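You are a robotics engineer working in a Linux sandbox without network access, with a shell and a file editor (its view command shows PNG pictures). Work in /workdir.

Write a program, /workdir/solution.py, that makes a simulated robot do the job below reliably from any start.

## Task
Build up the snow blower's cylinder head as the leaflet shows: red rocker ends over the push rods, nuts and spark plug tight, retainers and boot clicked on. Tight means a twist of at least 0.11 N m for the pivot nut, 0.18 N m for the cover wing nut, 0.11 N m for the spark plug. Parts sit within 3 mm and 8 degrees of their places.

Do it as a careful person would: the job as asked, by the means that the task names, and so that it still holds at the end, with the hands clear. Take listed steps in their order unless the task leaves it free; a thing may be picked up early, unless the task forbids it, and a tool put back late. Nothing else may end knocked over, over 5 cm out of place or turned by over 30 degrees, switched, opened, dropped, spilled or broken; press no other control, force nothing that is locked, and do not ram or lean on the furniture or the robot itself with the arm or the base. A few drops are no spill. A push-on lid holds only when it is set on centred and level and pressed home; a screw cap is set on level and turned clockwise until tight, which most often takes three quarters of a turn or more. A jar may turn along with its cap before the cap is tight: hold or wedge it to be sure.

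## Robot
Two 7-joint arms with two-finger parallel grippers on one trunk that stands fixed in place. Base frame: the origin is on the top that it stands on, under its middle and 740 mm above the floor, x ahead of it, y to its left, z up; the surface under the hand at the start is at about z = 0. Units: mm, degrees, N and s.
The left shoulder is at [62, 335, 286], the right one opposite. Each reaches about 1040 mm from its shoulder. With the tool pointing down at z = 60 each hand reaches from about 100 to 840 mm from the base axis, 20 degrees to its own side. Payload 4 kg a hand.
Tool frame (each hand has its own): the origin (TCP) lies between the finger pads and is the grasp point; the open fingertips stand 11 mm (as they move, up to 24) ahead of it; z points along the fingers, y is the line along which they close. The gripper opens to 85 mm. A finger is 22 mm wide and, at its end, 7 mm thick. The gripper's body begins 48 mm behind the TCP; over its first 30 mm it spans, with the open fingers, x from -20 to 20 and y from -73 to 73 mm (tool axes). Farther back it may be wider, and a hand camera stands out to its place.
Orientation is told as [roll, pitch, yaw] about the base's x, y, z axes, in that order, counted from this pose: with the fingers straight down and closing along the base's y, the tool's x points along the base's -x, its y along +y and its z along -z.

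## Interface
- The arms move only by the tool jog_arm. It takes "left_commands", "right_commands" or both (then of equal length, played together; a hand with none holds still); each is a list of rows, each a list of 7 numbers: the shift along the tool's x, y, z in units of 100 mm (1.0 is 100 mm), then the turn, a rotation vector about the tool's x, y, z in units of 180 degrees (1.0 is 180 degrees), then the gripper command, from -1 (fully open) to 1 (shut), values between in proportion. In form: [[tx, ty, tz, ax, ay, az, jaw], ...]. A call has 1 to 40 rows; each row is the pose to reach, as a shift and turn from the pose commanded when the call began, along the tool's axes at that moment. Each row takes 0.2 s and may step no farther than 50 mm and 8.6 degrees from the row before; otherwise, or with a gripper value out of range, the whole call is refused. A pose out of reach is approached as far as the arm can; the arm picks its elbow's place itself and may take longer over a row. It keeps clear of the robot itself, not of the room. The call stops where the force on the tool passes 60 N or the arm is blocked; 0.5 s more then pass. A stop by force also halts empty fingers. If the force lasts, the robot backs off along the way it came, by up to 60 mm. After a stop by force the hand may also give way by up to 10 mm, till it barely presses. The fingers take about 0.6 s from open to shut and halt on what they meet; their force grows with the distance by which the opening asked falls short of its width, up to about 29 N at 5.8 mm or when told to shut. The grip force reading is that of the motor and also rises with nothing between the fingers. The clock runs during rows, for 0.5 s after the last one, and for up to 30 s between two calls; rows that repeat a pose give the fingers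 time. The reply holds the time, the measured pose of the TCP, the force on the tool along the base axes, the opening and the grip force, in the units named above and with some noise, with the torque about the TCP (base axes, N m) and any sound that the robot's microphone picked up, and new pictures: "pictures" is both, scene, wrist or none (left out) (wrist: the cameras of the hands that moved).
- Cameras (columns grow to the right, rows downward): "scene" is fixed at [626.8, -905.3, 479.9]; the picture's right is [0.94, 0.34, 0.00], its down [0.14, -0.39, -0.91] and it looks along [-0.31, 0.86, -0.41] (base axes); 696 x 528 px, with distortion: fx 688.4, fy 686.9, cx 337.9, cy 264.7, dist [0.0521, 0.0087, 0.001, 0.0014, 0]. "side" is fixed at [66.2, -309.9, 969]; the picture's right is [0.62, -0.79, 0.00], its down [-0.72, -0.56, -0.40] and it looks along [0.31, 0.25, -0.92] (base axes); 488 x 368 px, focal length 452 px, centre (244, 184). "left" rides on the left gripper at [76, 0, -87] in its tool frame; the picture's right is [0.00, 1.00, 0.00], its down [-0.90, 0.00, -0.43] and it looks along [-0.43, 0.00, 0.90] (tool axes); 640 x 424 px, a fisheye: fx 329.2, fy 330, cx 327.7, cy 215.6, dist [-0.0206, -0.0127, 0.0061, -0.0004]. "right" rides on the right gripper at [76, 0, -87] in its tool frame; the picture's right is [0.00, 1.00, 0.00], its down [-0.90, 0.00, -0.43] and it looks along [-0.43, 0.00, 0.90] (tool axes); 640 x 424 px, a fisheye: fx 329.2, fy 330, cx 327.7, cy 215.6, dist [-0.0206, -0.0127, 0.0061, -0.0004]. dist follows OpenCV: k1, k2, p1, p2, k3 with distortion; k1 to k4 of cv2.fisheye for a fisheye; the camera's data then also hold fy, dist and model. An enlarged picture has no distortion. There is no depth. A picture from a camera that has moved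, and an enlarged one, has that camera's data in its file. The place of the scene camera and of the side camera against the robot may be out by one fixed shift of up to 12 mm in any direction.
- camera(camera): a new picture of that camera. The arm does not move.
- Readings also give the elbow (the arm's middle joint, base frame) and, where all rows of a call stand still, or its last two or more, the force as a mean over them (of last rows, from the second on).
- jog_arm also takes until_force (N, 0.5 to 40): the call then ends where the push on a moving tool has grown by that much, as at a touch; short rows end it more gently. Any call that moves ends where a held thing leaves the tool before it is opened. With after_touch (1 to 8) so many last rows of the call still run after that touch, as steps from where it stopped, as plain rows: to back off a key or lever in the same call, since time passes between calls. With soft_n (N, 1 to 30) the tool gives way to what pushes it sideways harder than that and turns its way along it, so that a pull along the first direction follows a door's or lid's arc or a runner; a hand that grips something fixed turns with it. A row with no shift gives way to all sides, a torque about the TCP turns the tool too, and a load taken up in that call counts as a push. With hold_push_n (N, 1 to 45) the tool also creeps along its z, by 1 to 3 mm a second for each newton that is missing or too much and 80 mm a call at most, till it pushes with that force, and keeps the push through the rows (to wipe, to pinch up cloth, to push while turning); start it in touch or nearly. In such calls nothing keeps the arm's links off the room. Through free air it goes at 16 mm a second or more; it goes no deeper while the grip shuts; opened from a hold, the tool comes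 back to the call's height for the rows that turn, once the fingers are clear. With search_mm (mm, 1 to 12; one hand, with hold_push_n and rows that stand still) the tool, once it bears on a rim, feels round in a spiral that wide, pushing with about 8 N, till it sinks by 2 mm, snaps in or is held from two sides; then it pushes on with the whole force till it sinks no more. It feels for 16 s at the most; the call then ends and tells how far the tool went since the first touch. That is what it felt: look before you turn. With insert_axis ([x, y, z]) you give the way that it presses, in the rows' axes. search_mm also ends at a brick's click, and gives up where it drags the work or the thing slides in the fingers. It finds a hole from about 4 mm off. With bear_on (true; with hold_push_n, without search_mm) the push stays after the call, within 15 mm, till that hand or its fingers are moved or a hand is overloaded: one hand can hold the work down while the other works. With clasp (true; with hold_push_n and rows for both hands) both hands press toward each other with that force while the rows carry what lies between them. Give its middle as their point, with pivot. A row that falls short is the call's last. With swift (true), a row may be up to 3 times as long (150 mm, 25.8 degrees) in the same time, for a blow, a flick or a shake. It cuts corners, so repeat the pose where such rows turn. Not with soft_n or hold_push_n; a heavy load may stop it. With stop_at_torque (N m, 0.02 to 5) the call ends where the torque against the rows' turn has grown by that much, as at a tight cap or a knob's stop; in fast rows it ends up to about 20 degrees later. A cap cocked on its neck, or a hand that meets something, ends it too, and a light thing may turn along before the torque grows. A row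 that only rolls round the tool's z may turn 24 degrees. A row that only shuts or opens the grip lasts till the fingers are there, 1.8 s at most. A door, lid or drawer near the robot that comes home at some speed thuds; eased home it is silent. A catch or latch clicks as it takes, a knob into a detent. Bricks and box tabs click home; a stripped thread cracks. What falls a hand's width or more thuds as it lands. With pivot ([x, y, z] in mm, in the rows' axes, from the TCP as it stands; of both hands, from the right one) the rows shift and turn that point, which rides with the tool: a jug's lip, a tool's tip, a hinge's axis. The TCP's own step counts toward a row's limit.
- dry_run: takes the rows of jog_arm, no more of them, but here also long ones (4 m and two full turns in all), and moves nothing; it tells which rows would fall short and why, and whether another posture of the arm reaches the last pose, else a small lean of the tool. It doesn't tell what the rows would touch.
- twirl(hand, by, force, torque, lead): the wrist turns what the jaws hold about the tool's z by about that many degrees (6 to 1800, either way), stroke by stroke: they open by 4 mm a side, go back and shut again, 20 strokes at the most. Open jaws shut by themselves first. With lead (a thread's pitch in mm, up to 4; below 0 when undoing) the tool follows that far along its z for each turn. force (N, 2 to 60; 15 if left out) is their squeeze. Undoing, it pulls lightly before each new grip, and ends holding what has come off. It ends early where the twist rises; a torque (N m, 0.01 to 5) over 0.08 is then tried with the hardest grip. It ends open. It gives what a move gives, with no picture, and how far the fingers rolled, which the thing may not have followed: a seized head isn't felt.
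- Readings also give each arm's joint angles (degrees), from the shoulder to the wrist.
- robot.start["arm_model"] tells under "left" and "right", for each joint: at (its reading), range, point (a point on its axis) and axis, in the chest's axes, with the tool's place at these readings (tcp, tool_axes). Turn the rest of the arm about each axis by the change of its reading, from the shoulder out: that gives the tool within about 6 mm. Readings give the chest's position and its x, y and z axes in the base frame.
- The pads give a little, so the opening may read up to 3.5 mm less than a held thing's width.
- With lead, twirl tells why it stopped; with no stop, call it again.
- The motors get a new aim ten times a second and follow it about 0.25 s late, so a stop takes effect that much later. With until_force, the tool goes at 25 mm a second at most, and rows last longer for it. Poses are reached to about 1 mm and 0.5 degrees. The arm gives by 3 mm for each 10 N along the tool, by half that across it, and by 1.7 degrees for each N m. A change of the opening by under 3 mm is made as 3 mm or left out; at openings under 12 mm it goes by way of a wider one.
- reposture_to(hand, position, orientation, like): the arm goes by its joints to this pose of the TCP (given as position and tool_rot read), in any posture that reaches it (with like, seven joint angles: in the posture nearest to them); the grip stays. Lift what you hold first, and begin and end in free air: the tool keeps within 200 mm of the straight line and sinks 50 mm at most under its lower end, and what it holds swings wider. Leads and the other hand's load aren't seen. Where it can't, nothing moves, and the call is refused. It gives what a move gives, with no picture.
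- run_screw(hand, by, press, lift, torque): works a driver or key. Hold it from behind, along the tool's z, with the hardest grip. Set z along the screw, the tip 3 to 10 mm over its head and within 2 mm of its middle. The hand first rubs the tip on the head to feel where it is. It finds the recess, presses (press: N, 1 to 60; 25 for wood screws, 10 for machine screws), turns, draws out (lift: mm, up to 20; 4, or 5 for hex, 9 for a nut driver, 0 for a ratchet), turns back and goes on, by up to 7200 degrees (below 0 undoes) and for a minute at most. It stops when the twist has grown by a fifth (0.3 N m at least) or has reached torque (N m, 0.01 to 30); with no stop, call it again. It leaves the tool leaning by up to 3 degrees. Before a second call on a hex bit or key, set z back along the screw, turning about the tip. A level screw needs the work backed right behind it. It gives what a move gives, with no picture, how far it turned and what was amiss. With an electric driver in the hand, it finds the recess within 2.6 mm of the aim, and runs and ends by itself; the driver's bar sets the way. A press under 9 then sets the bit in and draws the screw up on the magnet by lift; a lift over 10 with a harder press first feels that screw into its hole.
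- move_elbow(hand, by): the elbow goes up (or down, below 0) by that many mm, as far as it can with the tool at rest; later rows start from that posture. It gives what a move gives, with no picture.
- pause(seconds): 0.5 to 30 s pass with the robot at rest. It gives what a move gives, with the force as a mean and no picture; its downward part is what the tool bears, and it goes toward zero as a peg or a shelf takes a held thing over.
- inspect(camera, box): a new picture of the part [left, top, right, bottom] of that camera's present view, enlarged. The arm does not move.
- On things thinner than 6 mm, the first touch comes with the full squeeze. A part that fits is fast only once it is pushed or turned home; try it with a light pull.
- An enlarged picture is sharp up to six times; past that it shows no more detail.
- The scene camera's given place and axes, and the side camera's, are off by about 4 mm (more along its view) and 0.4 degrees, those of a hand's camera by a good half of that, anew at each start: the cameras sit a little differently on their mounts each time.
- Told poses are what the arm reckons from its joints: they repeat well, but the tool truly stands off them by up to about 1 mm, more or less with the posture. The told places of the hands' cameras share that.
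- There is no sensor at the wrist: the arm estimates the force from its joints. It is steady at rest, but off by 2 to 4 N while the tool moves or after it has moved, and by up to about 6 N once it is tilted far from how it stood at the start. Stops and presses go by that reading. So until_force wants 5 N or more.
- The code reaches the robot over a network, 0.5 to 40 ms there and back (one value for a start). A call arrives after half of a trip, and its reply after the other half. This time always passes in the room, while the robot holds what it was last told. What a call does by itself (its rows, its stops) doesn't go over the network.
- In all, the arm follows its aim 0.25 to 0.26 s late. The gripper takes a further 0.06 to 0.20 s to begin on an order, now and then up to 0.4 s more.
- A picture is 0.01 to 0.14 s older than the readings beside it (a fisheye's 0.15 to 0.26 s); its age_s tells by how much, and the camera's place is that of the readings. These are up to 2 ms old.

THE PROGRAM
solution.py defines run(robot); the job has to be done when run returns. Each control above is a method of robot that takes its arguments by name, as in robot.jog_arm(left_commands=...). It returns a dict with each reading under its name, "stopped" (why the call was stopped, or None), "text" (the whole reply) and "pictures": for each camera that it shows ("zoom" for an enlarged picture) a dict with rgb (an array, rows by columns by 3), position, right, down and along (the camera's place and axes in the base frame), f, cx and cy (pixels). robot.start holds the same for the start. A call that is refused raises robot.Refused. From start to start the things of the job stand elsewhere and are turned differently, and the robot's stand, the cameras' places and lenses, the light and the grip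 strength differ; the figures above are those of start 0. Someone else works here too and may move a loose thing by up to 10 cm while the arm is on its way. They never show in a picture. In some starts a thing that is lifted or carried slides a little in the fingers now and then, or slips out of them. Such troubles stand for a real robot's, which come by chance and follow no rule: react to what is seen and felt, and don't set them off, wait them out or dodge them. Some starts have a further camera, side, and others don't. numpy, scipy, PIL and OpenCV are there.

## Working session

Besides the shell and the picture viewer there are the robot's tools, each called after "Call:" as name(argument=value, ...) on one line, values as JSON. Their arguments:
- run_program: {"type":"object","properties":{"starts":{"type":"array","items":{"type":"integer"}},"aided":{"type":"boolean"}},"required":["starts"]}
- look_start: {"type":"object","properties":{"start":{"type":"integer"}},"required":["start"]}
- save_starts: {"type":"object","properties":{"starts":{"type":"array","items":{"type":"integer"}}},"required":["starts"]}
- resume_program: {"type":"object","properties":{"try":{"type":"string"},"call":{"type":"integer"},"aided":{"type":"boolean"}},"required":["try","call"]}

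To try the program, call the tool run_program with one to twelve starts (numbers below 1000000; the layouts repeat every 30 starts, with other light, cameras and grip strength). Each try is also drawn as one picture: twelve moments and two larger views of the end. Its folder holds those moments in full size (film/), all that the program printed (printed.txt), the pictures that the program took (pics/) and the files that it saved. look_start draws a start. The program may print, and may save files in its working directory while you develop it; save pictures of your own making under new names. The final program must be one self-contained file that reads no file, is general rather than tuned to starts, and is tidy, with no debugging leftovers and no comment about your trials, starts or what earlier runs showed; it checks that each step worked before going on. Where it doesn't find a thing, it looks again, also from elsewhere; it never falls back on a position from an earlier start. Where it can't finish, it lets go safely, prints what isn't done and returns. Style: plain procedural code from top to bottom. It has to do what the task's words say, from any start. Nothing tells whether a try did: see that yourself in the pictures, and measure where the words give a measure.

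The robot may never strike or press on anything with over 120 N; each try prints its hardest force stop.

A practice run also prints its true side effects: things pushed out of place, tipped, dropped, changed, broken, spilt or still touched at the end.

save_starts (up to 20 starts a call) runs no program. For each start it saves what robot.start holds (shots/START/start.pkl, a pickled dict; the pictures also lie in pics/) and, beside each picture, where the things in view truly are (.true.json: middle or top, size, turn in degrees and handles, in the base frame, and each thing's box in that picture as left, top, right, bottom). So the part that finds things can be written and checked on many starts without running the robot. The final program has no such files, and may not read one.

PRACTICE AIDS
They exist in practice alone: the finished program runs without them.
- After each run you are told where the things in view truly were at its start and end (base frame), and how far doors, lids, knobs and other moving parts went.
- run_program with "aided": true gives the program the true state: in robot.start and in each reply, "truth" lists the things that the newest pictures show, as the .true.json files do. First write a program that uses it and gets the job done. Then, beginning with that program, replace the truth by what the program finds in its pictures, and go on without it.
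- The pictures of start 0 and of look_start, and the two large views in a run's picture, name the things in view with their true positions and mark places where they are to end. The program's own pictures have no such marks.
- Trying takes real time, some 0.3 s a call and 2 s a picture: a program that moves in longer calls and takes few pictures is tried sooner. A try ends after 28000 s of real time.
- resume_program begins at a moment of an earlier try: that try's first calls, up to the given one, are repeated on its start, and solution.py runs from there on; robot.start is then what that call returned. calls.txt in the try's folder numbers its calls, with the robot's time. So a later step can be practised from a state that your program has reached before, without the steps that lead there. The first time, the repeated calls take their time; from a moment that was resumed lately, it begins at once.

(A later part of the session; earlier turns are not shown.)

```bash
cd /workdir; cat src/10_geometry.py src/20_models.py src/30_arms.py
```

```text
import cv2
import numpy as np
from scipy.spatial import ConvexHull, cKDTree
from scipy.spatial.transform import Rotation

# --------------------------------------------------------------------------------------
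# Geometry. Units are mm and degrees; a pose is a 4x4 matrix.
# --------------------------------------------------------------------------------------

X, Y, Z = np.eye(3)
FLIP = np.diag([1.0, -1.0, -1.0, 1.0])


def unit(v):
    v = np.asarray(v, float)
    return v / (np.linalg.norm(v, axis=-1, keepdims=True) + 1e-12)


def norm(v):
    return float(np.linalg.norm(v))


def angle(a, b):
    return float(np.degrees(np.arccos(np.clip(unit(a) @ unit(b), -1, 1))))


def wrap(degrees):
    return (degrees + 180) % 360 - 180


def turn(rotvec):
    return cv2.Rodrigues(np.radians(np.asarray(rotvec, float)))[0]


def rotvec_of(R):
    return np.degrees(Rotation.from_matrix(R[:3, :3]).as_rotvec())


def turn_between(a, b):
    axis = np.cross(a, b)
    if norm(axis) < 1e-9:
        axis = np.cross(a, X if abs(a[0]) < 0.9 else Y)
    return turn(unit(axis) * angle(a, b))


def pose(R=None, p=(0, 0, 0)):
    T = np.eye(4)
    if R is not None:
        T[:3, :3] = R[:3, :3]
    T[:3, 3] = p
    return T


def upright(x, y, z, yaw):
    return pose(turn(Z * yaw), (x, y, z))


def yaw_of(T):
    return float(np.degrees(np.arctan2(T[1, 0], T[0, 0])))


def levelled(T):
    return upright(T[0, 3], T[1, 3], 0, yaw_of(T))


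def inv(T):
    return pose(T[:3, :3].T, -T[:3, :3].T @ T[:3, 3])


def apply(T, points):
    return np.asarray(points, float) @ T[:3, :3].T + T[:3, 3]


def shifted(T, by):
    return pose(T, T[:3, 3] + by)


def nudged(T, step):
    """The pose after a shift step[:3] and a turn step[3:] about its own origin."""
    return pose(turn(step[3:]) @ T[:3, :3], T[:3, 3] + step[:3])


def step_between(A, B):
    return np.r_[B[:3, 3] - A[:3, 3], rotvec_of(B[:3, :3] @ A[:3, :3].T)]


# --------------------------------------------------------------------------------------
# Shapes are unions of convex solids, with sample points on their edges and faces.
# --------------------------------------------------------------------------------------


def solid(points, colour, traced=True):
    """The convex hull of the points. Only a traced solid's edges are sought in pictures."""
    points = np.asarray(points, float)
    hull = ConvexHull(points)
    normals = hull.equations[:, :3]
    face, corner = np.nonzero((hull.neighbors > np.arange(len(normals))[:, None])
                              & ((normals[:, None] * normals[hull.neighbors]).sum(axis=2) < 0.99999))
    edges = np.stack([points[hull.simplices[face, corner - 1]], points[hull.simplices[face, corner - 2]],
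                      normals[face], normals[hull.neighbors[face, corner]]], axis=1)
    return {"corners": points[hull.vertices], "middle": points.mean(axis=0), "faces": points[hull.simplices], "edges": edges,
            "planes": np.unique(hull.equations.round(6), axis=0), "colour": colour, "traced": traced}


def block(xs, ys, zs, colour, traced=True):
    return solid([(x, y, z) for x in xs for y in ys for z in zs], colour, traced)


def lathe(profile, colour, at=(0, 0), sides=36, phase=0, traced=True):
    """A convex solid of revolution about z; the profile lists (radius, height)."""
    a = np.radians(phase + np.arange(sides) * 360 / sides)
    return solid([(at[0] + r * np.cos(t), at[1] + r * np.sin(t), z) for r, z in profile for t in a], colour, traced)


def post(radius, z0, z1, colour, at=(0, 0), **more):
    return lathe([(radius, z0), (radius, z1)], colour, at, **more)


def inside(body, points, depth):
    within = ((points > body["corners"].min(axis=0)) & (points < body["corners"].max(axis=0))).all(axis=1)
    within[within] = (points[within] @ body["planes"][:, :3].T + body["planes"][:, 3]).max(axis=1) < -depth
    return within


def face_points(body, spacing):
    """Points spread over the faces, in strips along each triangle's longest side."""
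    found = []
    for corners in body["faces"]:
        sides = np.linalg.norm(corners - corners[[1, 2, 0]], axis=1)
        a, b, c = np.roll(corners, -sides.argmax(), axis=0)
        u = np.linspace(0, 1, int(sides.max() / spacing * 1.3) + 2)[:, None, None]
        v = np.linspace(0, 1, int(sides.min() / spacing * 1.3) + 2)[None, :, None]
        tip, near, far = (a, b, c) if sides.argmin() == (sides.argmax() + 1) % 3 else (b, a, c)
        found.append((tip + u * (near - tip + v * (far - near))).reshape(-1, 3))
    points = np.concatenate(found)
    return points[np.unique(np.round(points / spacing) @ [1, 1e3, 1e6], return_index=True)[1]]


def shape(solids, holes=(), trace_step=1.5, cloud_step=2.5):
    """Holes are (x, y, z, radius, side): round mouths that open along side * z."""
    rows = [np.zeros((0, 14))]
    for body in solids:
        if body["traced"]:
            length = np.linalg.norm(body["edges"][:, 1] - body["edges"][:, 0], axis=1)
            count = np.maximum(1, np.round(length / trace_step)).astype(int)
            a, b, n1, n2 = np.repeat(body["edges"], count, axis=0).transpose(1, 0, 2)
            share = np.concatenate([(np.arange(n) + 0.5) / n for n in count])[:, None]
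            rows.append(np.c_[a + share * (b - a), unit(b - a), n1, n2, np.repeat(np.minimum(1, length / trace_step), count),
                              np.zeros(len(a))])
    for x, y, z, radius, side in holes:
        for t in np.linspace(0, 2 * np.pi, 24, endpoint=False):
            c, s = np.cos(t), np.sin(t)
            rows.append([[x + radius * c, y + radius * s, z, -s, c, 0, 0, 0, side, 0, 0, side, 1, 1]])
    rows = np.concatenate(rows)
    cloud = np.concatenate([face_points(body, cloud_step) for body in solids])
    for body in solids:
        rows = rows[~inside(body, rows[:, :3], 0.05)]
        cloud = cloud[~inside(body, cloud, 0.05)]
    corners = np.concatenate([body["corners"] for body in solids])
    return {"solids": solids, "holes": holes, "points": rows[:, :3], "along": rows[:, 3:6], "n1": rows[:, 6:9],
            "n2": rows[:, 9:12], "weight": rows[:, 12],
            "sharp": ((rows[:, 6:9] * rows[:, 9:12]).sum(1) < 0.8) | (rows[:, 13] > 0),
            "cloud": np.concatenate([cloud, corners]), "corners": corners,
            "radius": np.linalg.norm(corners, axis=1).max()}


def hidden_by(solids, points, eye):
    """Which of the points the solids hide from the eye (all in the solids' frame)."""
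    hidden = np.zeros(len(points), bool)
    sight = unit(points - eye)
    for body in solids:
        middle = body["middle"]
        reach = np.linalg.norm(body["corners"] - middle, axis=1).max()
        near = np.flatnonzero(~hidden & (norm(middle - eye) ** 2 - (sight @ (middle - eye)) ** 2 < reach ** 2))
        if len(near):
            normals, offsets = body["planes"][:, :3], body["planes"][:, 3] + 0.08
            a, b = points[near] @ normals.T + offsets, normals @ eye + offsets
            t = a / np.where(np.abs(a - b) < 1e-9, 1e-9, a - b)
            enter = np.where(a > 0, np.where(b < 0, t, 2), 0).max(axis=1)
            leave = np.where((a <= 0) & (b > 0), t, 1).min(axis=1)
            hidden[near] = enter < leave
    return hidden


# --------------------------------------------------------------------------------------
# The things of the job. A part's origin is its middle, and its z points up once it is fitted.
# --------------------------------------------------------------------------------------

DECK = 52.0
VALVES_X = (0.0, -48.0)
VALVE_Y, ROD_Y = -30.0, 30.0
CENTRE_STUD = (-24.0, 0.0)
PLUG_HOLE = (66.0, 0.0)
STEM_TOP, SEAT, STUD_TOP, CENTRE_STUD_TOP, BOSS_TOP = 86.0, 86.9, 109.1, 144.4, 56.0


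def head_shape():
    solids = [block((-100, 100), (-75, 75), (0, 18.3), "pine"),
              block((-84, 84), (-57, 57), (18.3, DECK), "deck"),
              block((-83.8, 83.8), (-60.7, 60.7), (46.5, 48.4), "deck"),
              block((-83, 83), (-60, 60), (22, 47), "deck", False),
              post(11.5, DECK, BOSS_TOP, "deck", PLUG_HOLE),
              lathe([(3, DECK), (3, CENTRE_STUD_TOP - 1.2), (1.8, CENTRE_STUD_TOP)], "steel", CENTRE_STUD, 24)]
    holes = [(*PLUG_HOLE, BOSS_TOP, 7.2, 1)]
    for side in (-1, 1):
        solids += [post(7.4, DECK, 57.2, "dark", (70, 42 * side), sides=6, phase=30),
                   block((-70.5, 22.5), (46.6 * side, 48.5 * side), (DECK, 57.3), "deck"),
                   block((-24 + 44.6 * side, -24 + 46.5 * side), (-46.6, 46.6), (DECK, 57.3), "deck")]
    for x in VALVES_X:
        solids += [lathe([(6.7, DECK), (6.7, 59.6), (3.1, 62.2)], "brass", (x, VALVE_Y), 24),
                   lathe([(2.95, DECK), (2.95, STEM_TOP - 1), (2, STEM_TOP)], "steel", (x, VALVE_Y), 24),
                   lathe([(2.95, SEAT), (2.95, STUD_TOP - 1), (2, STUD_TOP)], "dark", (x, 0), 24),
                   block((x - 10.5, x + 10.5), (-6.65, 6.65), (DECK, SEAT), "deck"),
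                   block((x - 10.5, x - 8.7), (-6.65, 6.65), (SEAT, 92.1), "deck"),
                   block((x + 8.7, x + 10.5), (-6.65, 6.65), (SEAT, 92.1), "deck")]
        holes.append((x, ROD_Y, DECK, 3.5, 1))
    return shape(solids, holes, 2.5, 3)


def bore(radius, z0, z1):
    return [(0, 0, z0, radius, -1), (0, 0, z1, radius, 1)]


def drum(radius, half, chamfer, colour):
    return lathe([(radius - chamfer, -half), (radius, chamfer - half), (radius, half - chamfer), (radius - chamfer, half)], colour)


def make_shapes():
    wing = ((6, -7.9), (6, -1.1), (13.9, 9.1), (18.7, 8.2), (18.7, 0.7), (13, -5.9))
    wings = [solid([(side * x, y, z) for x, z in wing for y in (-2, 2)], "steel") for side in (-1, 1)]
    nose = solid([(x, y, z) for x in (-5, 5)
                  for y, z in ((-11.9, -6.5), (-11.9, 4.4), (-29.1, 0.4), (-36, -2.5), (-36, -6.5))], "dark")
    tail = solid([(side * (6 - cut), y, z) for side in (-1, 1) for cut, z in ((1.5, -6.5), (0, -5), (0, 0), (1.5, 1.55))
                  for y in (11.9, 36 - cut)], "dark")
    ribs = [block((-38, 38), (y - 1.2, y + 1.2), (26.3, 27.6), "orange") for y in (-42, -34, -26, 26, 34, 42)]
    return {
        "head": head_shape(),
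        "spring": shape([post(10.05, -10.5, 10.5, "dark")], bore(7.35, -10.5, 10.5)),
        "retainer": shape([drum(10.95, 3.9, 0.55, "gold")], bore(4.85, -3.9, 3.9)),
        "rod": shape([lathe([(1.5, -33.2), (3, -31.7), (3, 31.7), (1.5, 33.2)], "steel", sides=24)]),
        "rocker": shape([block((-6.85, 6.85), (-11.9, 11.9), (-6.5, 4.45), "dark"), tail, nose,
                         post(4.65, 1.55, 6, "red", (0, 30), sides=6, phase=30)], bore(3.7, -6.5, 4.45)),
        "nut": shape([post(8.25, -6.3, 6.3, "steel")], [(0, 0, -6.3, 4.3, -1), (0, 0, 6.3, 3.4, 1)]),
        "plug": shape([lathe([(5.3, -29.8), (6.75, -28.35), (6.75, -16.8)], "dark"),
                       post(11.5, -16.8, -5.9, "steel", sides=6, phase=30), lathe([(6, -5.9), (6, 20.7), (4.5, 22.2)], "white"),
                       lathe([(3, 22.2), (3, 29.2), (2.4, 29.8)], "steel", sides=24)]),
        "cover": shape([block((-50.9, 50.9), (-52.9, 52.9), (-39.3, 26.3), "orange"), post(14.8, 26.3, 39.3, "orange"), *ribs],
                       [(0, 0, 39.3, 3.75, 1)], 3, 4),
        "wing nut": shape([post(8, -9.1, 1.1, "steel"), *wings], bore(3.4, -9.1, 1.1)),
        "boot": shape([lathe([(10, -20), (10, 16.9), (7, 20)], "dark")], [(0, 0, -20, 6.85, -1)]),
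        "small board": shape([block((-99.7, 99.7), (-84.7, 84.7), (0, 11.7), "board"),
                              *[post(10.5, 11.7, 31.6, "pine", (x, 60)) for x in (-80, 80)],
                              *[post(5.6, 11.7, 19.8, "pine", (x, -62.4)) for x in (-27, 27)]], (), 3, 3),
        "large board": shape([block((-109.7, 109.7), (-84.7, 84.7), (0, 11.7), "board"),
                              post(14.2, 11.7, 23, "pine", (-68.5, 60)), post(4.5, 11.7, 20.7, "pine", (-68.5, 0))], (), 3, 3),
        "leaflet": shape([solid([(x, y + t, z) for x in (-210, 210) for y, z in ((0, 0), (140, 264)) for t in (0, 4)],
                                "paper")], (), 8, 10),
        "trunk": shape([post(52, 0, 45, "robot", traced=False), post(48, 45, 64, "robot", traced=False),
                        post(34, 64, 86, "robot", traced=False), block((-115, 70), (-28, 28), (84, 105), "robot", False),
                        solid([(x + 18 * np.cos(t), 18 * np.sin(t), z) for x, z in ((0, 105), (-110, 750))
                               for t in np.arange(12) * np.pi / 6], "robot", False)], (), 3, 5),
        "arm base": shape([post(58, 0, 345, "robot", sides=16, traced=False)], (), 3, 8),
    }


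SHAPES = make_shapes()


def fingertip(gap):
    """How far the fingertips stand ahead of the TCP at this opening."""
    return float(np.sqrt(57.5 ** 2 - (gap / 2 - 5.7) ** 2) - 33)


def finger_solids(narrow, wide):
    """The room that the fingers take up between two openings."""
    solids = []
    inner, outer, tip, back = narrow / 2, wide / 2, fingertip(narrow), fingertip(wide)
    for side in (-1, 1):
        for section in ([(11, inner, tip), (11, outer + 7.5, tip), (11, inner, back - 42), (11, outer + 7.5, back - 42)],
                        [(8, outer + 6, tip - 3), (8, outer + 13, tip - 3), (13.5, outer + 6, back - 40),
                         (13.5, outer + 27, back - 40)],
                        [(19.5, inner, tip - 41.5), (19.5, outer + 14, tip - 41.5), (19.5, outer + 33, tip - 46),
                         (19.5, max(63, outer + 33), -58), (19.5, 70, -98), (19.5, 5, -98)]):
            solids.append(solid([(s * x, side * y, z) for x, y, z in section for s in (-1, 1)], "robot", False))
    return solids


PALM = [block((-20, 20), (-36, 36), (-80, -52), "robot", False),
        lathe([(30, -78), (39, -95), (39, -140)], "robot", sides=12, traced=False),
        solid([(x, y, z) for x, z in ((35, -122), (60, -98), (88, -88), (101, -116), (40, -142)) for y in (-16, 16)],
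              "robot", False),
        block((-68, -35), (-16, 16), (-136, -87), "robot", False),
        block((0, 76), (-49, 49), (-182, -140), "robot", False),
        post(49, -360, -140, "robot", sides=12, traced=False)]


# --------------------------------------------------------------------------------------
# What is known during a run
# --------------------------------------------------------------------------------------

HANDS = ("left", "right")
OPEN = 85.3
DOWN = np.diag([-1.0, 1.0, -1.0])    # the tool's axes with the fingers straight down
state = {}      # the robot, its latest reading, each hand's commanded opening, the bench's axes
things = {}     # name -> {"kind", "pose"} for everything that has been located


class Trouble(Exception):
    """A step did not work as planned."""


def control(name, **arguments):
    reply = getattr(state["robot"], name)(**arguments)
    if "right_position" in reply:
        state["reading"] = reply
    state["sounds"] += [line for line in reply["text"].split("\n") if line.startswith("heard")]
    return reply


def tool_pose(hand):
    reading = state["reading"]
< truncated lines 322-379 >
...imits at this tool pose."""
    out = T[:3, 3] - WRIST * T[:3, 2] - shoulder(hand)
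    bend = angle(forearm(hand, T[:3, 3], T[:3, 2]), T[:3, 2])
    return min((norm(out) - 240) / 3, (718 - norm(out)) / 2, (norm(out[:2]) - 90) / 3, 114 - bend, bend - 15,
               163 - abs(roll_of(hand, T)))


def joint_chain(hand, joints):
    """The tool's pose at these joint angles, and for each joint its axis and a point on it."""
    model = state["arm model"][hand]
    T, axes, points = pose(None, state["reading"]["chest position"]), [], []
    for joint, at, axis, point in zip(joints, model["at"], model["axis"], model["point"]):
        axes.append(T[:3, :3] @ axis)
        points.append(apply(T, point))
        R = turn(np.array(axis) * (joint - at))
        T = T @ pose(R, point - R @ point)
    return T @ pose(np.transpose(model["tool_axes"]), model["tcp"]), np.array(axes), np.array(points)


def best_posture(hand, T):
    """The joint angles for this tool pose with the elbow as high as it goes."""
    side = 1 if hand == "right" else -1
    elbow, wrist = arm_line(hand, T[:3, 3], T[:3, 2])
    heading = np.degrees(np.arctan2(*(wrist - shoulder(hand))[1::-1]))
    lean = np.degrees(np.arctan2(*((elbow - shoulder(hand)) @ turn(Z * heading))[::2]))
    bend = angle(elbow - shoulder(hand), wrist - elbow)
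    R = turn(Y * -(lean + bend)) @ turn(Z * -heading) @ T[:3, :3]
    twist = np.degrees(np.arctan2(R[1, 2], R[0, 2]))
    pitch = angle(R[:, 2], Z)
    roll = yaw_of(turn(Y * -pitch) @ turn(Z * -twist) @ R) - 180
    return np.array([side * heading, lean, 0, bend, -side * twist, pitch, -side * wrap(roll)])


def postures_along(hand, path):
    """The joint angles now and after each row. The arm moves its joints as little as it can, so its elbow drifts."""
    postures = [np.array(state["reading"][hand + "_joint angles"], float)]
    for T in path:
        here, axes, points = joint_chain(hand, postures[-1])
        slopes = np.c_[np.radians(np.cross(axes, here[:3, 3] - points)), axes].T
        postures.append(postures[-1] + np.linalg.pinv(slopes) @ step_between(here, T))
    return postures


def elbow_room(hand, joints):
    return BACK_WALL - 50 - apply(inv(state["bench"]), joint_chain(hand, joints)[2][3])[1]


def is_strained(hand, joints):
    """Whether the elbow has drifted far or toward the wall, or the shoulder has wound up."""
    T, _, points = joint_chain(hand, joints)
    drift = norm(points[3] - arm_line(hand, T[:3, 3], T[:3, 2])[0])
    return drift > (35 if elbow_room(hand, joints) < 40 else 110) or max(abs(joints[0]), abs(joints[2])) > 140


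def hull_of(solids):
    return {"planes": np.concatenate([body["planes"] for body in solids]).astype(np.float32),
            "starts": np.cumsum([0] + [len(body["planes"]) for body in solids[:-1]]),
            "corners": np.concatenate([body["corners"] for body in solids])}


PALM_HULL = hull_of(PALM)
FINGER_HULLS = {}


def finger_hull(narrow, wide):
    key = (round(narrow), round(wide))
    if key not in FINGER_HULLS:
        FINGER_HULLS[key] = hull_of(finger_solids(*key))
    return FINGER_HULLS[key]


def hull_distance(hull, points):
    """A lower bound of the distance from the points to the hull, in its own frame (30 at most)."""
    near = points[((points > hull["corners"].min(axis=0) - 30) & (points < hull["corners"].max(axis=0) + 30)).all(axis=1)]
    if not len(near):
        return 30.0
    heights = hull["planes"][:, :3] @ near.T.astype(np.float32) + hull["planes"][:, 3:]
    return min(30.0, min(float(part.max(axis=0).min()) for part in np.split(heights, hull["starts"][1:])))


def obstacles(but=(), around=None, radius=420):
    cloud = np.concatenate([apply(thing["pose"], SHAPES[thing["kind"]]["cloud"])
                            for name, thing in things.items() if name not in but])
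    return cloud if around is None else cloud[np.linalg.norm(cloud - around, axis=1) < radius]


def finger_clearance(T, narrow, wide, cloud):
    hull = finger_hull(narrow, wide)
    return min(apply(T, hull["corners"])[:, 2].min(), hull_distance(hull, apply(inv(T), cloud)))


def palm_clearance(T, cloud):
    return min(apply(T, PALM_HULL["corners"])[:, 2].min(), hull_distance(PALM_HULL, apply(inv(T), cloud)))


def room_round(T, gap, load, cloud):
    """The clearance of the hand and of a load that hangs this far below the TCP."""
    return min(palm_clearance(T, cloud), finger_clearance(T, gap, gap, cloud),
               finger_clearance(shifted(T, -Z * load), gap, gap, cloud))


def arm_points(hand, T):
    elbow, wrist = arm_line(hand, T[:3, 3], T[:3, 2])
    return np.concatenate([np.linspace(shoulder(hand), elbow, 5)[2:], np.linspace(elbow, wrist, 6),
                           np.linspace(wrist, T[:3, 3] - 50 * T[:3, 2], 5)])


def wall_clearance(hand, T):
    if "bench" not in state:
        return 100.0
    to_bench = inv(state["bench"])
    corners = np.concatenate([PALM_HULL["corners"], finger_hull(OPEN, OPEN)["corners"]])
    return BACK_WALL - max(apply(to_bench, arm_points(hand, T))[:, 1].max() + 60, apply(to_bench @ T, corners)[:, 1].max())


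def arm_clearance(hand, T):
    """How far the arm's links stay from the back wall, the trunk's pole and the other arm."""
    pole = np.linspace((0, 0, 105), (-110, 0, 750), 14)
    links = arm_points(hand, T)[:-2, None]
    return min(wall_clearance(hand, T), np.linalg.norm(links - pole, axis=2).min() - 72,
               np.linalg.norm(links - state["idle"][other(hand)], axis=2).min() - 120)


def note_idle(hand):
    """Notes where this arm stands while the other one works."""
    state["idle"][hand] = np.concatenate([np.linspace(shoulder(hand), state["reading"][hand + "_elbow"], 8),
                                          arm_points(hand, tool_pose(hand))[3:]])


def pose_is_free(hand, T, cloud, gap=OPEN, margin=12):
    return (arm_clearance(hand, T) > 0 and palm_clearance(T, cloud) > margin
            and finger_clearance(T, gap, gap, cloud) > margin)


def among(T, poses, shift, twist):
    return any(norm(T[:3, 3] - A[:3, 3]) < shift and norm(step_between(T, A)[3:]) < twist for A in poses)


# --------------------------------------------------------------------------------------
# Moving
# --------------------------------------------------------------------------------------

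CRUISE = 185    # the height at which a hand and its load clear everything on the bench
ROLL_STEP = 12  # the roll a row that the last joint can follow by itself


def rows_for(hand, path):
    to_tool = inv(tool_pose(hand))
    jaw = float(np.clip(1 - 2 * state["opening"][hand] / OPEN, -1, 1))
    return [[*map(float, np.r_[(to_tool @ T)[:3, 3] / 100, rotvec_of(to_tool @ T) / 180]), jaw] for T in path]


def follow(hand, path, **options):
    """Runs through the poses, one a row. Tells whether the hand got to the end."""
    size = 25 if len(path) > 36 else 36
    for first in range(0, len(path), size):
        part = path[first:first + size]
        part = straight(tool_pose(hand), part[0], 48)[:-1] + part
        reply = control("jog_arm", **{hand + "_commands": rows_for(hand, part)}, **options)
        short = norm(tool_pose(hand)[:3, 3] - part[-1][:3, 3]) > 10 or "out of reach" in reply["text"]
        if reply["stopped"] or short:
            return False
    return True


def straight(A, B, stride=45.0):
    step = step_between(A, B)
    n = int(max(1, np.ceil(norm(step[:3]) / stride), np.ceil(norm(step[3:]) / 8.2)))
    return [nudged(A, step * (i + 1) / n) for i in range(n)]


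def glide(hand, T, stride=45.0, rest=0, **options):
    return follow(hand, straight(tool_pose(hand), T, stride) + [T] * rest, **options)


def set_opening(hand, gap):
    state["opening"][hand] = gap
    follow(hand, [tool_pose(hand)])


def sweep(hand, A, B, via=()):
    """Poses from A to B through the points via, with the wrist rolling the way that its joint allows."""
    roll_a, roll_b = roll_of(hand, A), roll_of(hand, B)
    if abs(roll_a) > 120:
        last_joint = state["reading"][hand + "_joint angles"][6] * (1 if hand == "right" else -1)
        roll_a = last_joint + wrap(roll_a - last_joint)
    knots = np.array([A[:3, 3], *via, B[:3, 3]])
    marks = np.r_[0, np.cumsum(np.linalg.norm(np.diff(knots, axis=0), axis=1) + 1e-3)]
    n = int(max(1, marks[-1] / 43, abs(roll_b - roll_a) / ROLL_STEP))
    while True:
        path = [rolled(hand, np.array([np.interp(t * marks[-1], marks, knots[:, i]) for i in range(3)]),
                       unit((1 - t) * A[:3, 2] + t * B[:3, 2]), (1 - t) * roll_a + t * roll_b)
                for t in np.linspace(0, 1, n + 1)]
        steps = np.array([step_between(a, b) for a, b in zip(path, path[1:])])
        excess = max(np.linalg.norm(steps[:, :3], axis=1).max() / 45, np.linalg.norm(steps[:, 3:], axis=1).max() / 7.8)
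        if excess <= 1 or n > 150:
            return path[1:] if excess <= 1 else []
        n = max(n + 1, int(n * min(excess, 1.5)))


def crossing(hand, start, goal, load):
    """The freest way over the things on the bench, and its margin. The load hangs that far below the TCP."""
    cloud = obstacles(but=[state["held"][hand]])[::3]
    gap = max(state["opening"][hand], finger_gap(hand))
    outward = unit(((start[:3, 3] + goal[:3, 3]) / 2 - shoulder(hand)) * [1, 1, 0])
    ends = min(10, reach_margin(hand, start), reach_margin(hand, goal))
    walls = min(5, arm_clearance(hand, start), arm_clearance(hand, goal))
    best, best_margin = [], -np.inf
    for height in (0, CRUISE + load, CRUISE + load + 60):
        A, B = [T if T[2, 3] >= height else shifted(T, Z * (height - T[2, 3])) for T in (start, goal)]
        for bulge in (0, 80, 160):
            across = sweep(hand, A, B, [(A[:3, 3] + B[:3, 3]) / 2 + outward * bulge] if bulge else ())
            margin = min([min(reach_margin(hand, T) - ends + 8, arm_clearance(hand, T) - walls + 3,
                              room_round(T, gap, load, cloud) - 15) for T in across], default=-np.inf)
            if margin > best_margin:
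                best_margin = margin
                best = (straight(start, A) if A is not start else []) + across + (straight(B, goal) if B is not goal else [])
            if margin >= 0:
                return best, margin
    return best, best_margin


def route(hand, goal, load):
    """A free way to the goal, if need be by way of a place high in front of the arm."""
    start = tool_pose(hand)
    path, margin = crossing(hand, start, goal, load)
    for yaw in range(-75, 76, 25) if margin < -4 else ():
        hub = rolled(hand, shoulder(hand) + 380 * turn(Z * yaw) @ X + 20 * Z, -Z, roll_of(hand, goal) / 2)
        if arm_clearance(hand, hub) > 0 and margin < -4:
            (there, first), (on, second) = crossing(hand, start, hub, load), crossing(hand, hub, goal, load)
            if min(first, second) > margin:
                path, margin = there + on, min(first, second)
    if margin < -12:
        raise Trouble("there is no free way for the %s hand" % hand)
    return path


def can_straighten(hand, joints, load):
    """Whether the arm can go from these joint angles to its best posture, with the tool swinging freely meanwhile."""
    T = joint_chain(hand, joints)[0]
    goal = best_posture(hand, T)
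    if np.abs(goal - joints)[:3].max() < 12 or np.abs(goal).max() > 170:
        return False
    cloud = obstacles([state["held"][hand]], T[:3, 3])[::3]
    gap = max(state["opening"][hand], finger_gap(hand))
    for between in np.linspace(joints, goal, 10)[1:-1]:
        A = joint_chain(hand, between)[0]
        if (norm(A[:3, 3] - T[:3, 3]) > 120 or A[2, 3] < T[2, 3] - 35 or room_round(A, gap, load, cloud) < 14
                or elbow_room(hand, between) < min(0, elbow_room(hand, joints)) or wall_clearance(hand, A) < -5):
            return False
    return True


def arrive(hand, path):
    if not follow(hand, path + path[-1:]):
        raise Trouble("the %s hand was stopped on its way" % hand)


def drive(hand, path, load=0):
    """Follows a long path, with halts to straighten the arm's posture before it gets strained."""
    for _ in range(4):
        postures = postures_along(hand, path)
        first = next((row for row, joints in enumerate(postures) if is_strained(hand, joints)), None)
        rows = [] if first is None else [*range(first - 1, -1, -1), *range(first, len(postures))]
        halt = next((row for row in rows if can_straighten(hand, postures[row], load)), None)
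        if halt is None:
            break
        arrive(hand, path[:halt])
        T, path = tool_pose(hand), path[halt:]
        log("straighten", hand, postures[halt].round())
        control("reposture_to", hand=hand, position=T[:3, 3].tolist(), like=best_posture(hand, T).tolist(),
                orientation=Rotation.from_matrix(T[:3, :3] @ DOWN).as_euler("xyz", degrees=True).tolist())
    arrive(hand, path)


def travel(hand, goal, load=0, opening=None):
    """Takes the hand to the goal by a free way. The fingers narrow to the opening as it sets out, or widen at the goal."""
    path = route(hand, goal, load)
    if opening is not None:
        state["opening"][hand] = min(opening, state["opening"][hand])
    drive(hand, path + [goal], load)
    if opening is not None and opening > state["opening"][hand]:
        set_opening(hand, opening)


def ready_pose(hand):
    """A pose high over the bench, close to the arm's own base and clear of the wall."""
    cloud = obstacles()[::5]
    poses = [rolled(hand, shoulder(hand) + 330 * turn(Z * yaw) @ X + 40 * Z, -Z, 0) for yaw in range(-25, -85, -8)]
    return max(poses, key=lambda T: min(wall_clearance(hand, T), finger_clearance(T, OPEN, OPEN, cloud), 25))


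def park(hand):
    """Raises the arm out of the other one's way."""
    if not state["parked"][hand]:
        ready = ready_pose(hand)
        travel(hand, ready)
        away = state["bench"][:3, 0] if hand == "right" else unit((ready[:3, 3] - shoulder(hand)) * [1, 1, 0])
        drive(hand, sweep(hand, tool_pose(hand), rolled(hand, shoulder(hand) + 500 * away + 610 * Z, away, 0)))
        state["parked"][hand] = True
        note_idle(hand)


def activate(hand):
    park(other(hand))
    if state["parked"][hand]:
        drive(hand, sweep(hand, tool_pose(hand), ready_pose(hand)))
        state["parked"][hand] = False
    state["hand"] = hand


def begin(robot):
    state.clear()
    things.clear()
    state.update(robot=robot, reading=robot.start, opening={hand: OPEN for hand in HANDS},
                 held={hand: None for hand in HANDS}, parked={hand: False for hand in HANDS},
                 lens=robot.start["pictures"], mount={hand: np.zeros(6) for hand in HANDS}, hand="right", idle={},
                 sounds=[], lost={}, shunned=[])
    state["arm model"] = robot.start["arm_model"]
    things["trunk"] = {"kind": "trunk", "pose": np.eye(4)}
    for hand in HANDS:
        note_idle(hand)
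        things[hand + " base"] = {"kind": "arm base", "pose": pose(None, shoulder(hand) * [1, 1, 0])}
```

```bash
cd /workdir; sed -n 25,90p src/30_arms.py; cat src/40_cameras.py src/50_fitting.py
```

```text
def tool_pose(hand):
    reading = state["reading"]
    R = Rotation.from_euler("xyz", reading[hand + "_tool_rot"], degrees=True).as_matrix()
    return pose(R @ DOWN, reading[hand + "_position"])


def finger_gap(hand):
    return state["reading"][hand + "_finger_gap"]


def tool_force(hand):
    return np.array(state["reading"][hand + "_contact_force"], float)


def other(hand):
    return HANDS[hand == "left"]


# --------------------------------------------------------------------------------------
# Reach and clearance
# --------------------------------------------------------------------------------------

UPPER_ARM, FOREARM, WRIST = 421.0, 314.5, 309.5
BACK_WALL = 265     # the bench's post and back wall stand this far behind the row of parts boards


def shoulder(hand):
    return np.array([60.0, 330.0 if hand == "left" else -330.0, 286.0])


def arm_line(hand, position, axis):
    """Elbow and wrist for a TCP position and tool axis, with the elbow as high as it goes."""
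    wrist = position - WRIST * axis
    span = np.clip(norm(wrist - shoulder(hand)), 120, UPPER_ARM + FOREARM - 1)
    out = unit(wrist - shoulder(hand))
    along = (span ** 2 + UPPER_ARM ** 2 - FOREARM ** 2) / (2 * span)
    return shoulder(hand) + along * out + np.sqrt(UPPER_ARM ** 2 - along ** 2) * unit(Z - out * out[2]), wrist


def forearm(hand, position, axis):
    """The forearm's direction, taken to lean outward a little even where it hangs straight down."""
    elbow, wrist = arm_line(hand, position, axis)
    along, outward = unit(wrist - elbow), unit((wrist - shoulder(hand)) * [1, 1, 0])
    return unit(along + outward * max(0, 0.5 - along @ outward))


def rolled(hand, position, axis, roll):
    """The tool pose at which the last joint stands at about this angle."""
    y = unit(np.cross(axis, forearm(hand, position, axis)))
    R = np.column_stack([np.cross(y, axis), y, axis])
    return pose(R @ turn(-Z * roll), position)


def roll_of(hand, T):
    R = rolled(hand, T[:3, 3], T[:3, 2], 0)[:3, :3].T @ T[:3, :3]
    return -yaw_of(R)


def reach_margin(hand, T):
    """Roughly how many degrees the arm stays inside its limits at this tool pose."""
    out = T[:3, 3] - WRIST * T[:3, 2] - shoulder(hand)
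    bend = angle(forearm(hand, T[:3, 3], T[:3, 2]), T[:3, 2])
    return min((norm(out) - 240) / 3, (718 - norm(out)) / 2, (norm(out[:2]) - 90) / 3, 114 - bend, bend - 15,
               163 - abs(roll_of(hand, T)))



# --------------------------------------------------------------------------------------
# Pictures. A view is an enlarged, undistorted picture of a hand camera with that camera's pose.
# --------------------------------------------------------------------------------------

CAMERA = pose(np.column_stack([Y, unit([-0.9026, 0, -0.4305]), unit([-0.4305, 0, 0.9026])]), (76, 0, -87))
PROBES = np.array([(0, 0, 0), (9, 0, 0), (-9, 0, 0), (0, 9, 0), (0, -9, 0)])


def mount(hand):
    """The camera's pose on the hand, with the correction found by calibration."""
    return CAMERA @ nudged(np.eye(4), state["mount"][hand])


def fisheye_pixels(hand, rays):
    lens = state["lens"][hand]
    off_axis = np.hypot(rays[:, 0], rays[:, 1]) + 1e-9
    theta = np.arctan2(off_axis, rays[:, 2])
    bent = theta * np.polyval([*lens["dist"][::-1], 1], theta ** 2)
    return rays[:, :2] * (bent / off_axis)[:, None] * (lens["f"], lens["fy"]) + (lens["cx"], lens["cy"])


def snap(hand, target, radius):
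    """A view of the ball of this radius round the target."""
    middle = apply(inv(tool_pose(hand) @ mount(hand)), target)
    u, v = fisheye_pixels(hand, middle[None])[0]
    half = max(36, state["lens"][hand]["f"] * np.arctan(radius / norm(middle)))
    height, width = state["lens"][hand]["rgb"].shape[:2]
    u, v = np.clip(u, 0, width), np.clip(v, 0, height)
    box = [int(max(0, u - half)), int(max(0, v - half)), int(min(width, u + half)), int(min(height, v + half))]
    picture = control("inspect", camera=hand, box=box)["pictures"]["zoom"]
    return make_view(picture, hand, tool_pose(hand), finger_gap(hand))


def make_view(picture, hand, tool, gap):
    return aligned({"hand": hand, "tool": tool, "gap": gap, "f": picture["f"], "rgb": picture["rgb"],
                    "centre": np.array([picture["cx"], picture["cy"]]),
                    "smooth": cv2.GaussianBlur(picture["rgb"].astype(np.float32), (0, 0), 0.8)})


def aligned(view, slack=np.zeros(6)):
    """The view with its camera's pose as the latest calibration has it."""
    return {**view, "pose": view["tool"] @ mount(view["hand"]) @ nudged(np.eye(4), slack)}


def pixels(view, points):
    local = apply(inv(view["pose"]), points)
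    return local[..., :2] / np.maximum(local[..., 2:], 1) * view["f"] + view["centre"]


def eye_of(view):
    return view["pose"][:3, 3]


def sight_is_clear(eye, target, but=()):
    for name, thing in things.items():
        if name not in but and thing["kind"] in ("head", "cover", "trunk", "leaflet", "arm base"):
            to_thing = inv(thing["pose"])
            if hidden_by(SHAPES[thing["kind"]]["solids"], apply(to_thing, target + PROBES), apply(to_thing, eye)).any():
                return False
    return True


def viewpoints(hand, target, distance, leans, but):
    """Free tool poses from which the camera sees the target a little above its picture's middle."""
    cloud = obstacles(but=[state["held"][hand]], around=target, radius=distance + 300)[::3]
    sight = CAMERA[:3, :3] @ unit([0, -0.14, 1])
    found = []
    for lean in leans:
        for yaw in range(0, 360, 20):
            R = turn(Z * yaw) @ turn(Y * lean) @ DOWN
            eye = target - distance * R @ sight
            T = pose(R, eye - R @ CAMERA[:3, 3])
            before_trunk = min(T[0, 3], T[0, 3] - WRIST * T[0, 2]) > 30
            if (before_trunk and reach_margin(hand, T) > 8 and pose_is_free(hand, T, cloud, margin=18)
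                    and sight_is_clear(eye, target, but) and not among(T, state["shunned"], 40, 25)):
                found.append(T)
    return found


def effort(hand, T):
    """About how many seconds the hand needs to get there."""
    now = tool_pose(hand)
    return max(norm(T[:3, 3] - now[:3, 3]) / 220, abs(roll_of(hand, T) - roll_of(hand, now)) / 42)


def sight_from(T, target):
    return target - apply(T, CAMERA[:3, 3])


def pick_viewpoints(hand, target, candidates, count, apart, seen_from=()):
    """Viewpoints that are near at hand and whose lines of sight lie about this many degrees apart."""
    chosen, sights = [], [target - eye for eye in seen_from]
    while candidates and len(chosen) < count:
        best = min(candidates, key=lambda T: effort(hand, T)
                   + 0.5 * sum(max(0, apart - angle(sight_from(T, target), s)) for s in sights))
        candidates = [T for T in candidates if T is not best]
        chosen.append(best)
        sights.append(sight_from(best, target))
    return chosen


def look_at(hand, target, radius, distance, count=2, but=(), seen_from=()):
    """Views of the ball round the target from up to this many sides."""
    candidates = viewpoints(hand, target, distance, (-12, 0, 14, 28) if distance < 350 else (0, 14, 28, 40), but)
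    chosen = pick_viewpoints(hand, target, candidates, count, 38 if distance < 350 else 25, seen_from)
    chosen.sort(key=lambda T: roll_of(hand, T))
    if chosen and effort(hand, chosen[-1]) < effort(hand, chosen[0]):
        chosen.reverse()
    views = []
    for T in chosen:
        try:
            travel(hand, T, opening=OPEN)
            views.append(snap(hand, target, radius))
        except Trouble as error:
            log("SHUNNED", error, T[:3, 3])
            state["shunned"].append(T)
    return views


# --------------------------------------------------------------------------------------
# Fitting a shape's edges to the edges in views
# --------------------------------------------------------------------------------------


def outline(form, T, view, covers=()):
    """Indices of the shape's edge points that the view shows. Covers are (solids, pose) that may hide them."""
    eye = apply(inv(T), eye_of(view))
    first, second = [((eye - form["points"]) * form[side]).sum(axis=1) > 0 for side in ("n1", "n2")]
    shown = np.flatnonzero((first != second) | (first & form["sharp"]))
    at = pixels(view, apply(T, form["points"][shown]))
    shown = shown[((at > 3) & (at < np.array(view["rgb"].shape[1::-1]) - 4)).all(axis=1)]
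    for solids, place in [(form["solids"], T), *covers]:
        to_cover = inv(place)
        shown = shown[~hidden_by(solids, apply(to_cover @ T, form["points"][shown]), apply(to_cover, eye_of(view)))]
    return shown


def edge_evidence(form, T, view, reach, covers=()):
    """For each shown edge point, the strength and offset of the picture's edges across it."""
    shown = outline(form, T, view, covers)
    points = apply(T, form["points"][shown])
    at = pixels(view, points)
    along = unit(pixels(view, points + 0.01 * form["along"][shown] @ T[:3, :3].T) - at)
    across = along[:, ::-1] * (-1, 1)
    steps = np.arange(-reach - 2, reach + 3)
    profile = np.zeros((len(shown), len(steps), 3), np.float32)
    for aside in (-2, 0, 2) if len(shown) else ():
        probes = (at + aside * along)[:, None] + steps[:, None] * across[:, None]
        profile += cv2.remap(view["smooth"], probes.astype(np.float32), None, cv2.INTER_LINEAR,
                             borderMode=cv2.BORDER_REPLICATE) / 3
    slope = np.linalg.norm(profile[:, 2:] - profile[:, :-2], axis=2) / (profile.mean(axis=(1, 2))[:, None] + 20)
    before, here, after = slope[:, :-2], slope[:, 1:-1], slope[:, 2:]
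    return {"points": points, "across": across, "weight": form["weight"][shown], "shown": shown,
            "strength": np.where((here > before) & (here >= after), here ** 2 / (here ** 2 + 0.12 ** 2), 0),
            "offset": steps[2:-2] + np.clip(0.5 * (before - after) / np.minimum(before - 2 * here + after, -1e-9), -0.5, 0.5)}


def edge_motion(view, evidence):
    """How the edge points move across their edges per mm that they move in the camera's axes, and their places."""
    local = apply(inv(view["pose"]), evidence["points"])
    across = evidence["across"]
    return np.c_[across, -(across * local[:, :2]).sum(axis=1) / local[:, 2]] * view["f"] / local[:, 2:], local


def pose_slopes(view, evidence, origin):
    slopes = edge_motion(view, evidence)[0] @ view["pose"][:3, :3].T
    return np.c_[slopes, np.radians(np.cross(evidence["points"] - origin, slopes))]


def camera_slopes(view, evidence):
    slopes, local = edge_motion(view, evidence)
    return np.c_[-slopes, -np.radians(np.cross(local, slopes))]


def settle(slopes, evidence, reach, firmness, pull):
    """The step that lays the edge points on the picture's edges, with the prior (firmness, pull)."""
    strength, offset, weight = [np.concatenate([e[key] for e in evidence]) for key in ("strength", "offset", "weight")]
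    step = np.zeros(slopes.shape[1])
    for width in np.geomspace(reach / 2, max(0.8, reach / 8), 8):
        match = strength * np.exp(-0.5 * ((offset - (slopes @ step)[:, None]) / width) ** 2)
        total = match.sum(axis=1) + 1e-9
        trust = 0.2 * weight * total / (total + 0.25) / width ** 2
        step = np.linalg.solve(slopes.T @ (slopes * trust[:, None]) + firmness,
                               slopes.T @ (trust * (match * offset).sum(axis=1) / total) + firmness @ pull)
    return step


def firmness_of(spread, axes=np.eye(3)):
    """The prior for a pose that may be off by this spread of shift and turn along the axes."""
    both = np.kron(np.eye(2), axes[:3, :3])
    return both @ np.diag(np.array(spread, float) ** -2) @ both.T


def refine(form, T, views, firmness, reaches=(16, 8, 4), covers=(), guess=None):
    """Moves the pose until the shape's edges lie on the edges in the views."""
    guess = T if guess is None else guess
    for reach in reaches:
        evidence = [edge_evidence(form, T, view, reach, covers) for view in views]
        slopes = np.concatenate([pose_slopes(view, e, T[:3, 3]) for view, e in zip(views, evidence)])
        T = nudged(T, settle(slopes, evidence, reach, firmness, step_between(T, guess)))
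    return T


def edge_match(form, T, views, covers=(), width=1.5):
    """The share of the shape's shown edges that the views confirm."""
    confirmed = total = 0
    for view in views:
        e = edge_evidence(form, T, view, int(3 * width), covers)
        confirmed += e["weight"] @ (e["strength"] * np.exp(-0.5 * (e["offset"] / width) ** 2)).max(axis=1)
        total += e["weight"].sum()
    return float(confirmed / (total + 3))


def calibrate(hand, T, views, covers=()):
    """Finds the error of the hand camera's mount from views of the head. Gives the head's pose."""
    guess, slack = T, np.zeros((len(views), 6))
    firmness = np.diag(np.r_[10, 10, 0.1, 0.03, 0.03, 5, 1.8, 1.8, 3.5, 0.2, 0.2, 0.2,
                             np.tile([0.25] * 3 + [0.04] * 3, len(views))] ** -2)
    for reach in (16, 10, 6, 4, 16, 10, 6, 4, 4):
        posed = [aligned(view, extra) for view, extra in zip(views, slack)]
        evidence = [edge_evidence(SHAPES["head"], T, view, reach, covers) for view in posed]
        rows = []
        for i, (view, e) in enumerate(zip(posed, evidence)):
            own = camera_slopes(view, e)
            rows.append(np.c_[pose_slopes(view, e, T[:3, 3]), own, np.kron(np.eye(len(views))[i], own)])
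        step = settle(np.concatenate(rows), evidence, reach, firmness,
                      np.r_[step_between(T, guess), -state["mount"][hand], -slack.ravel()])
        T = nudged(T, step[:6])
        state["mount"][hand] = state["mount"][hand] + step[6:12]
        slack += step[12:].reshape(-1, 6)
    return levelled(T)
```

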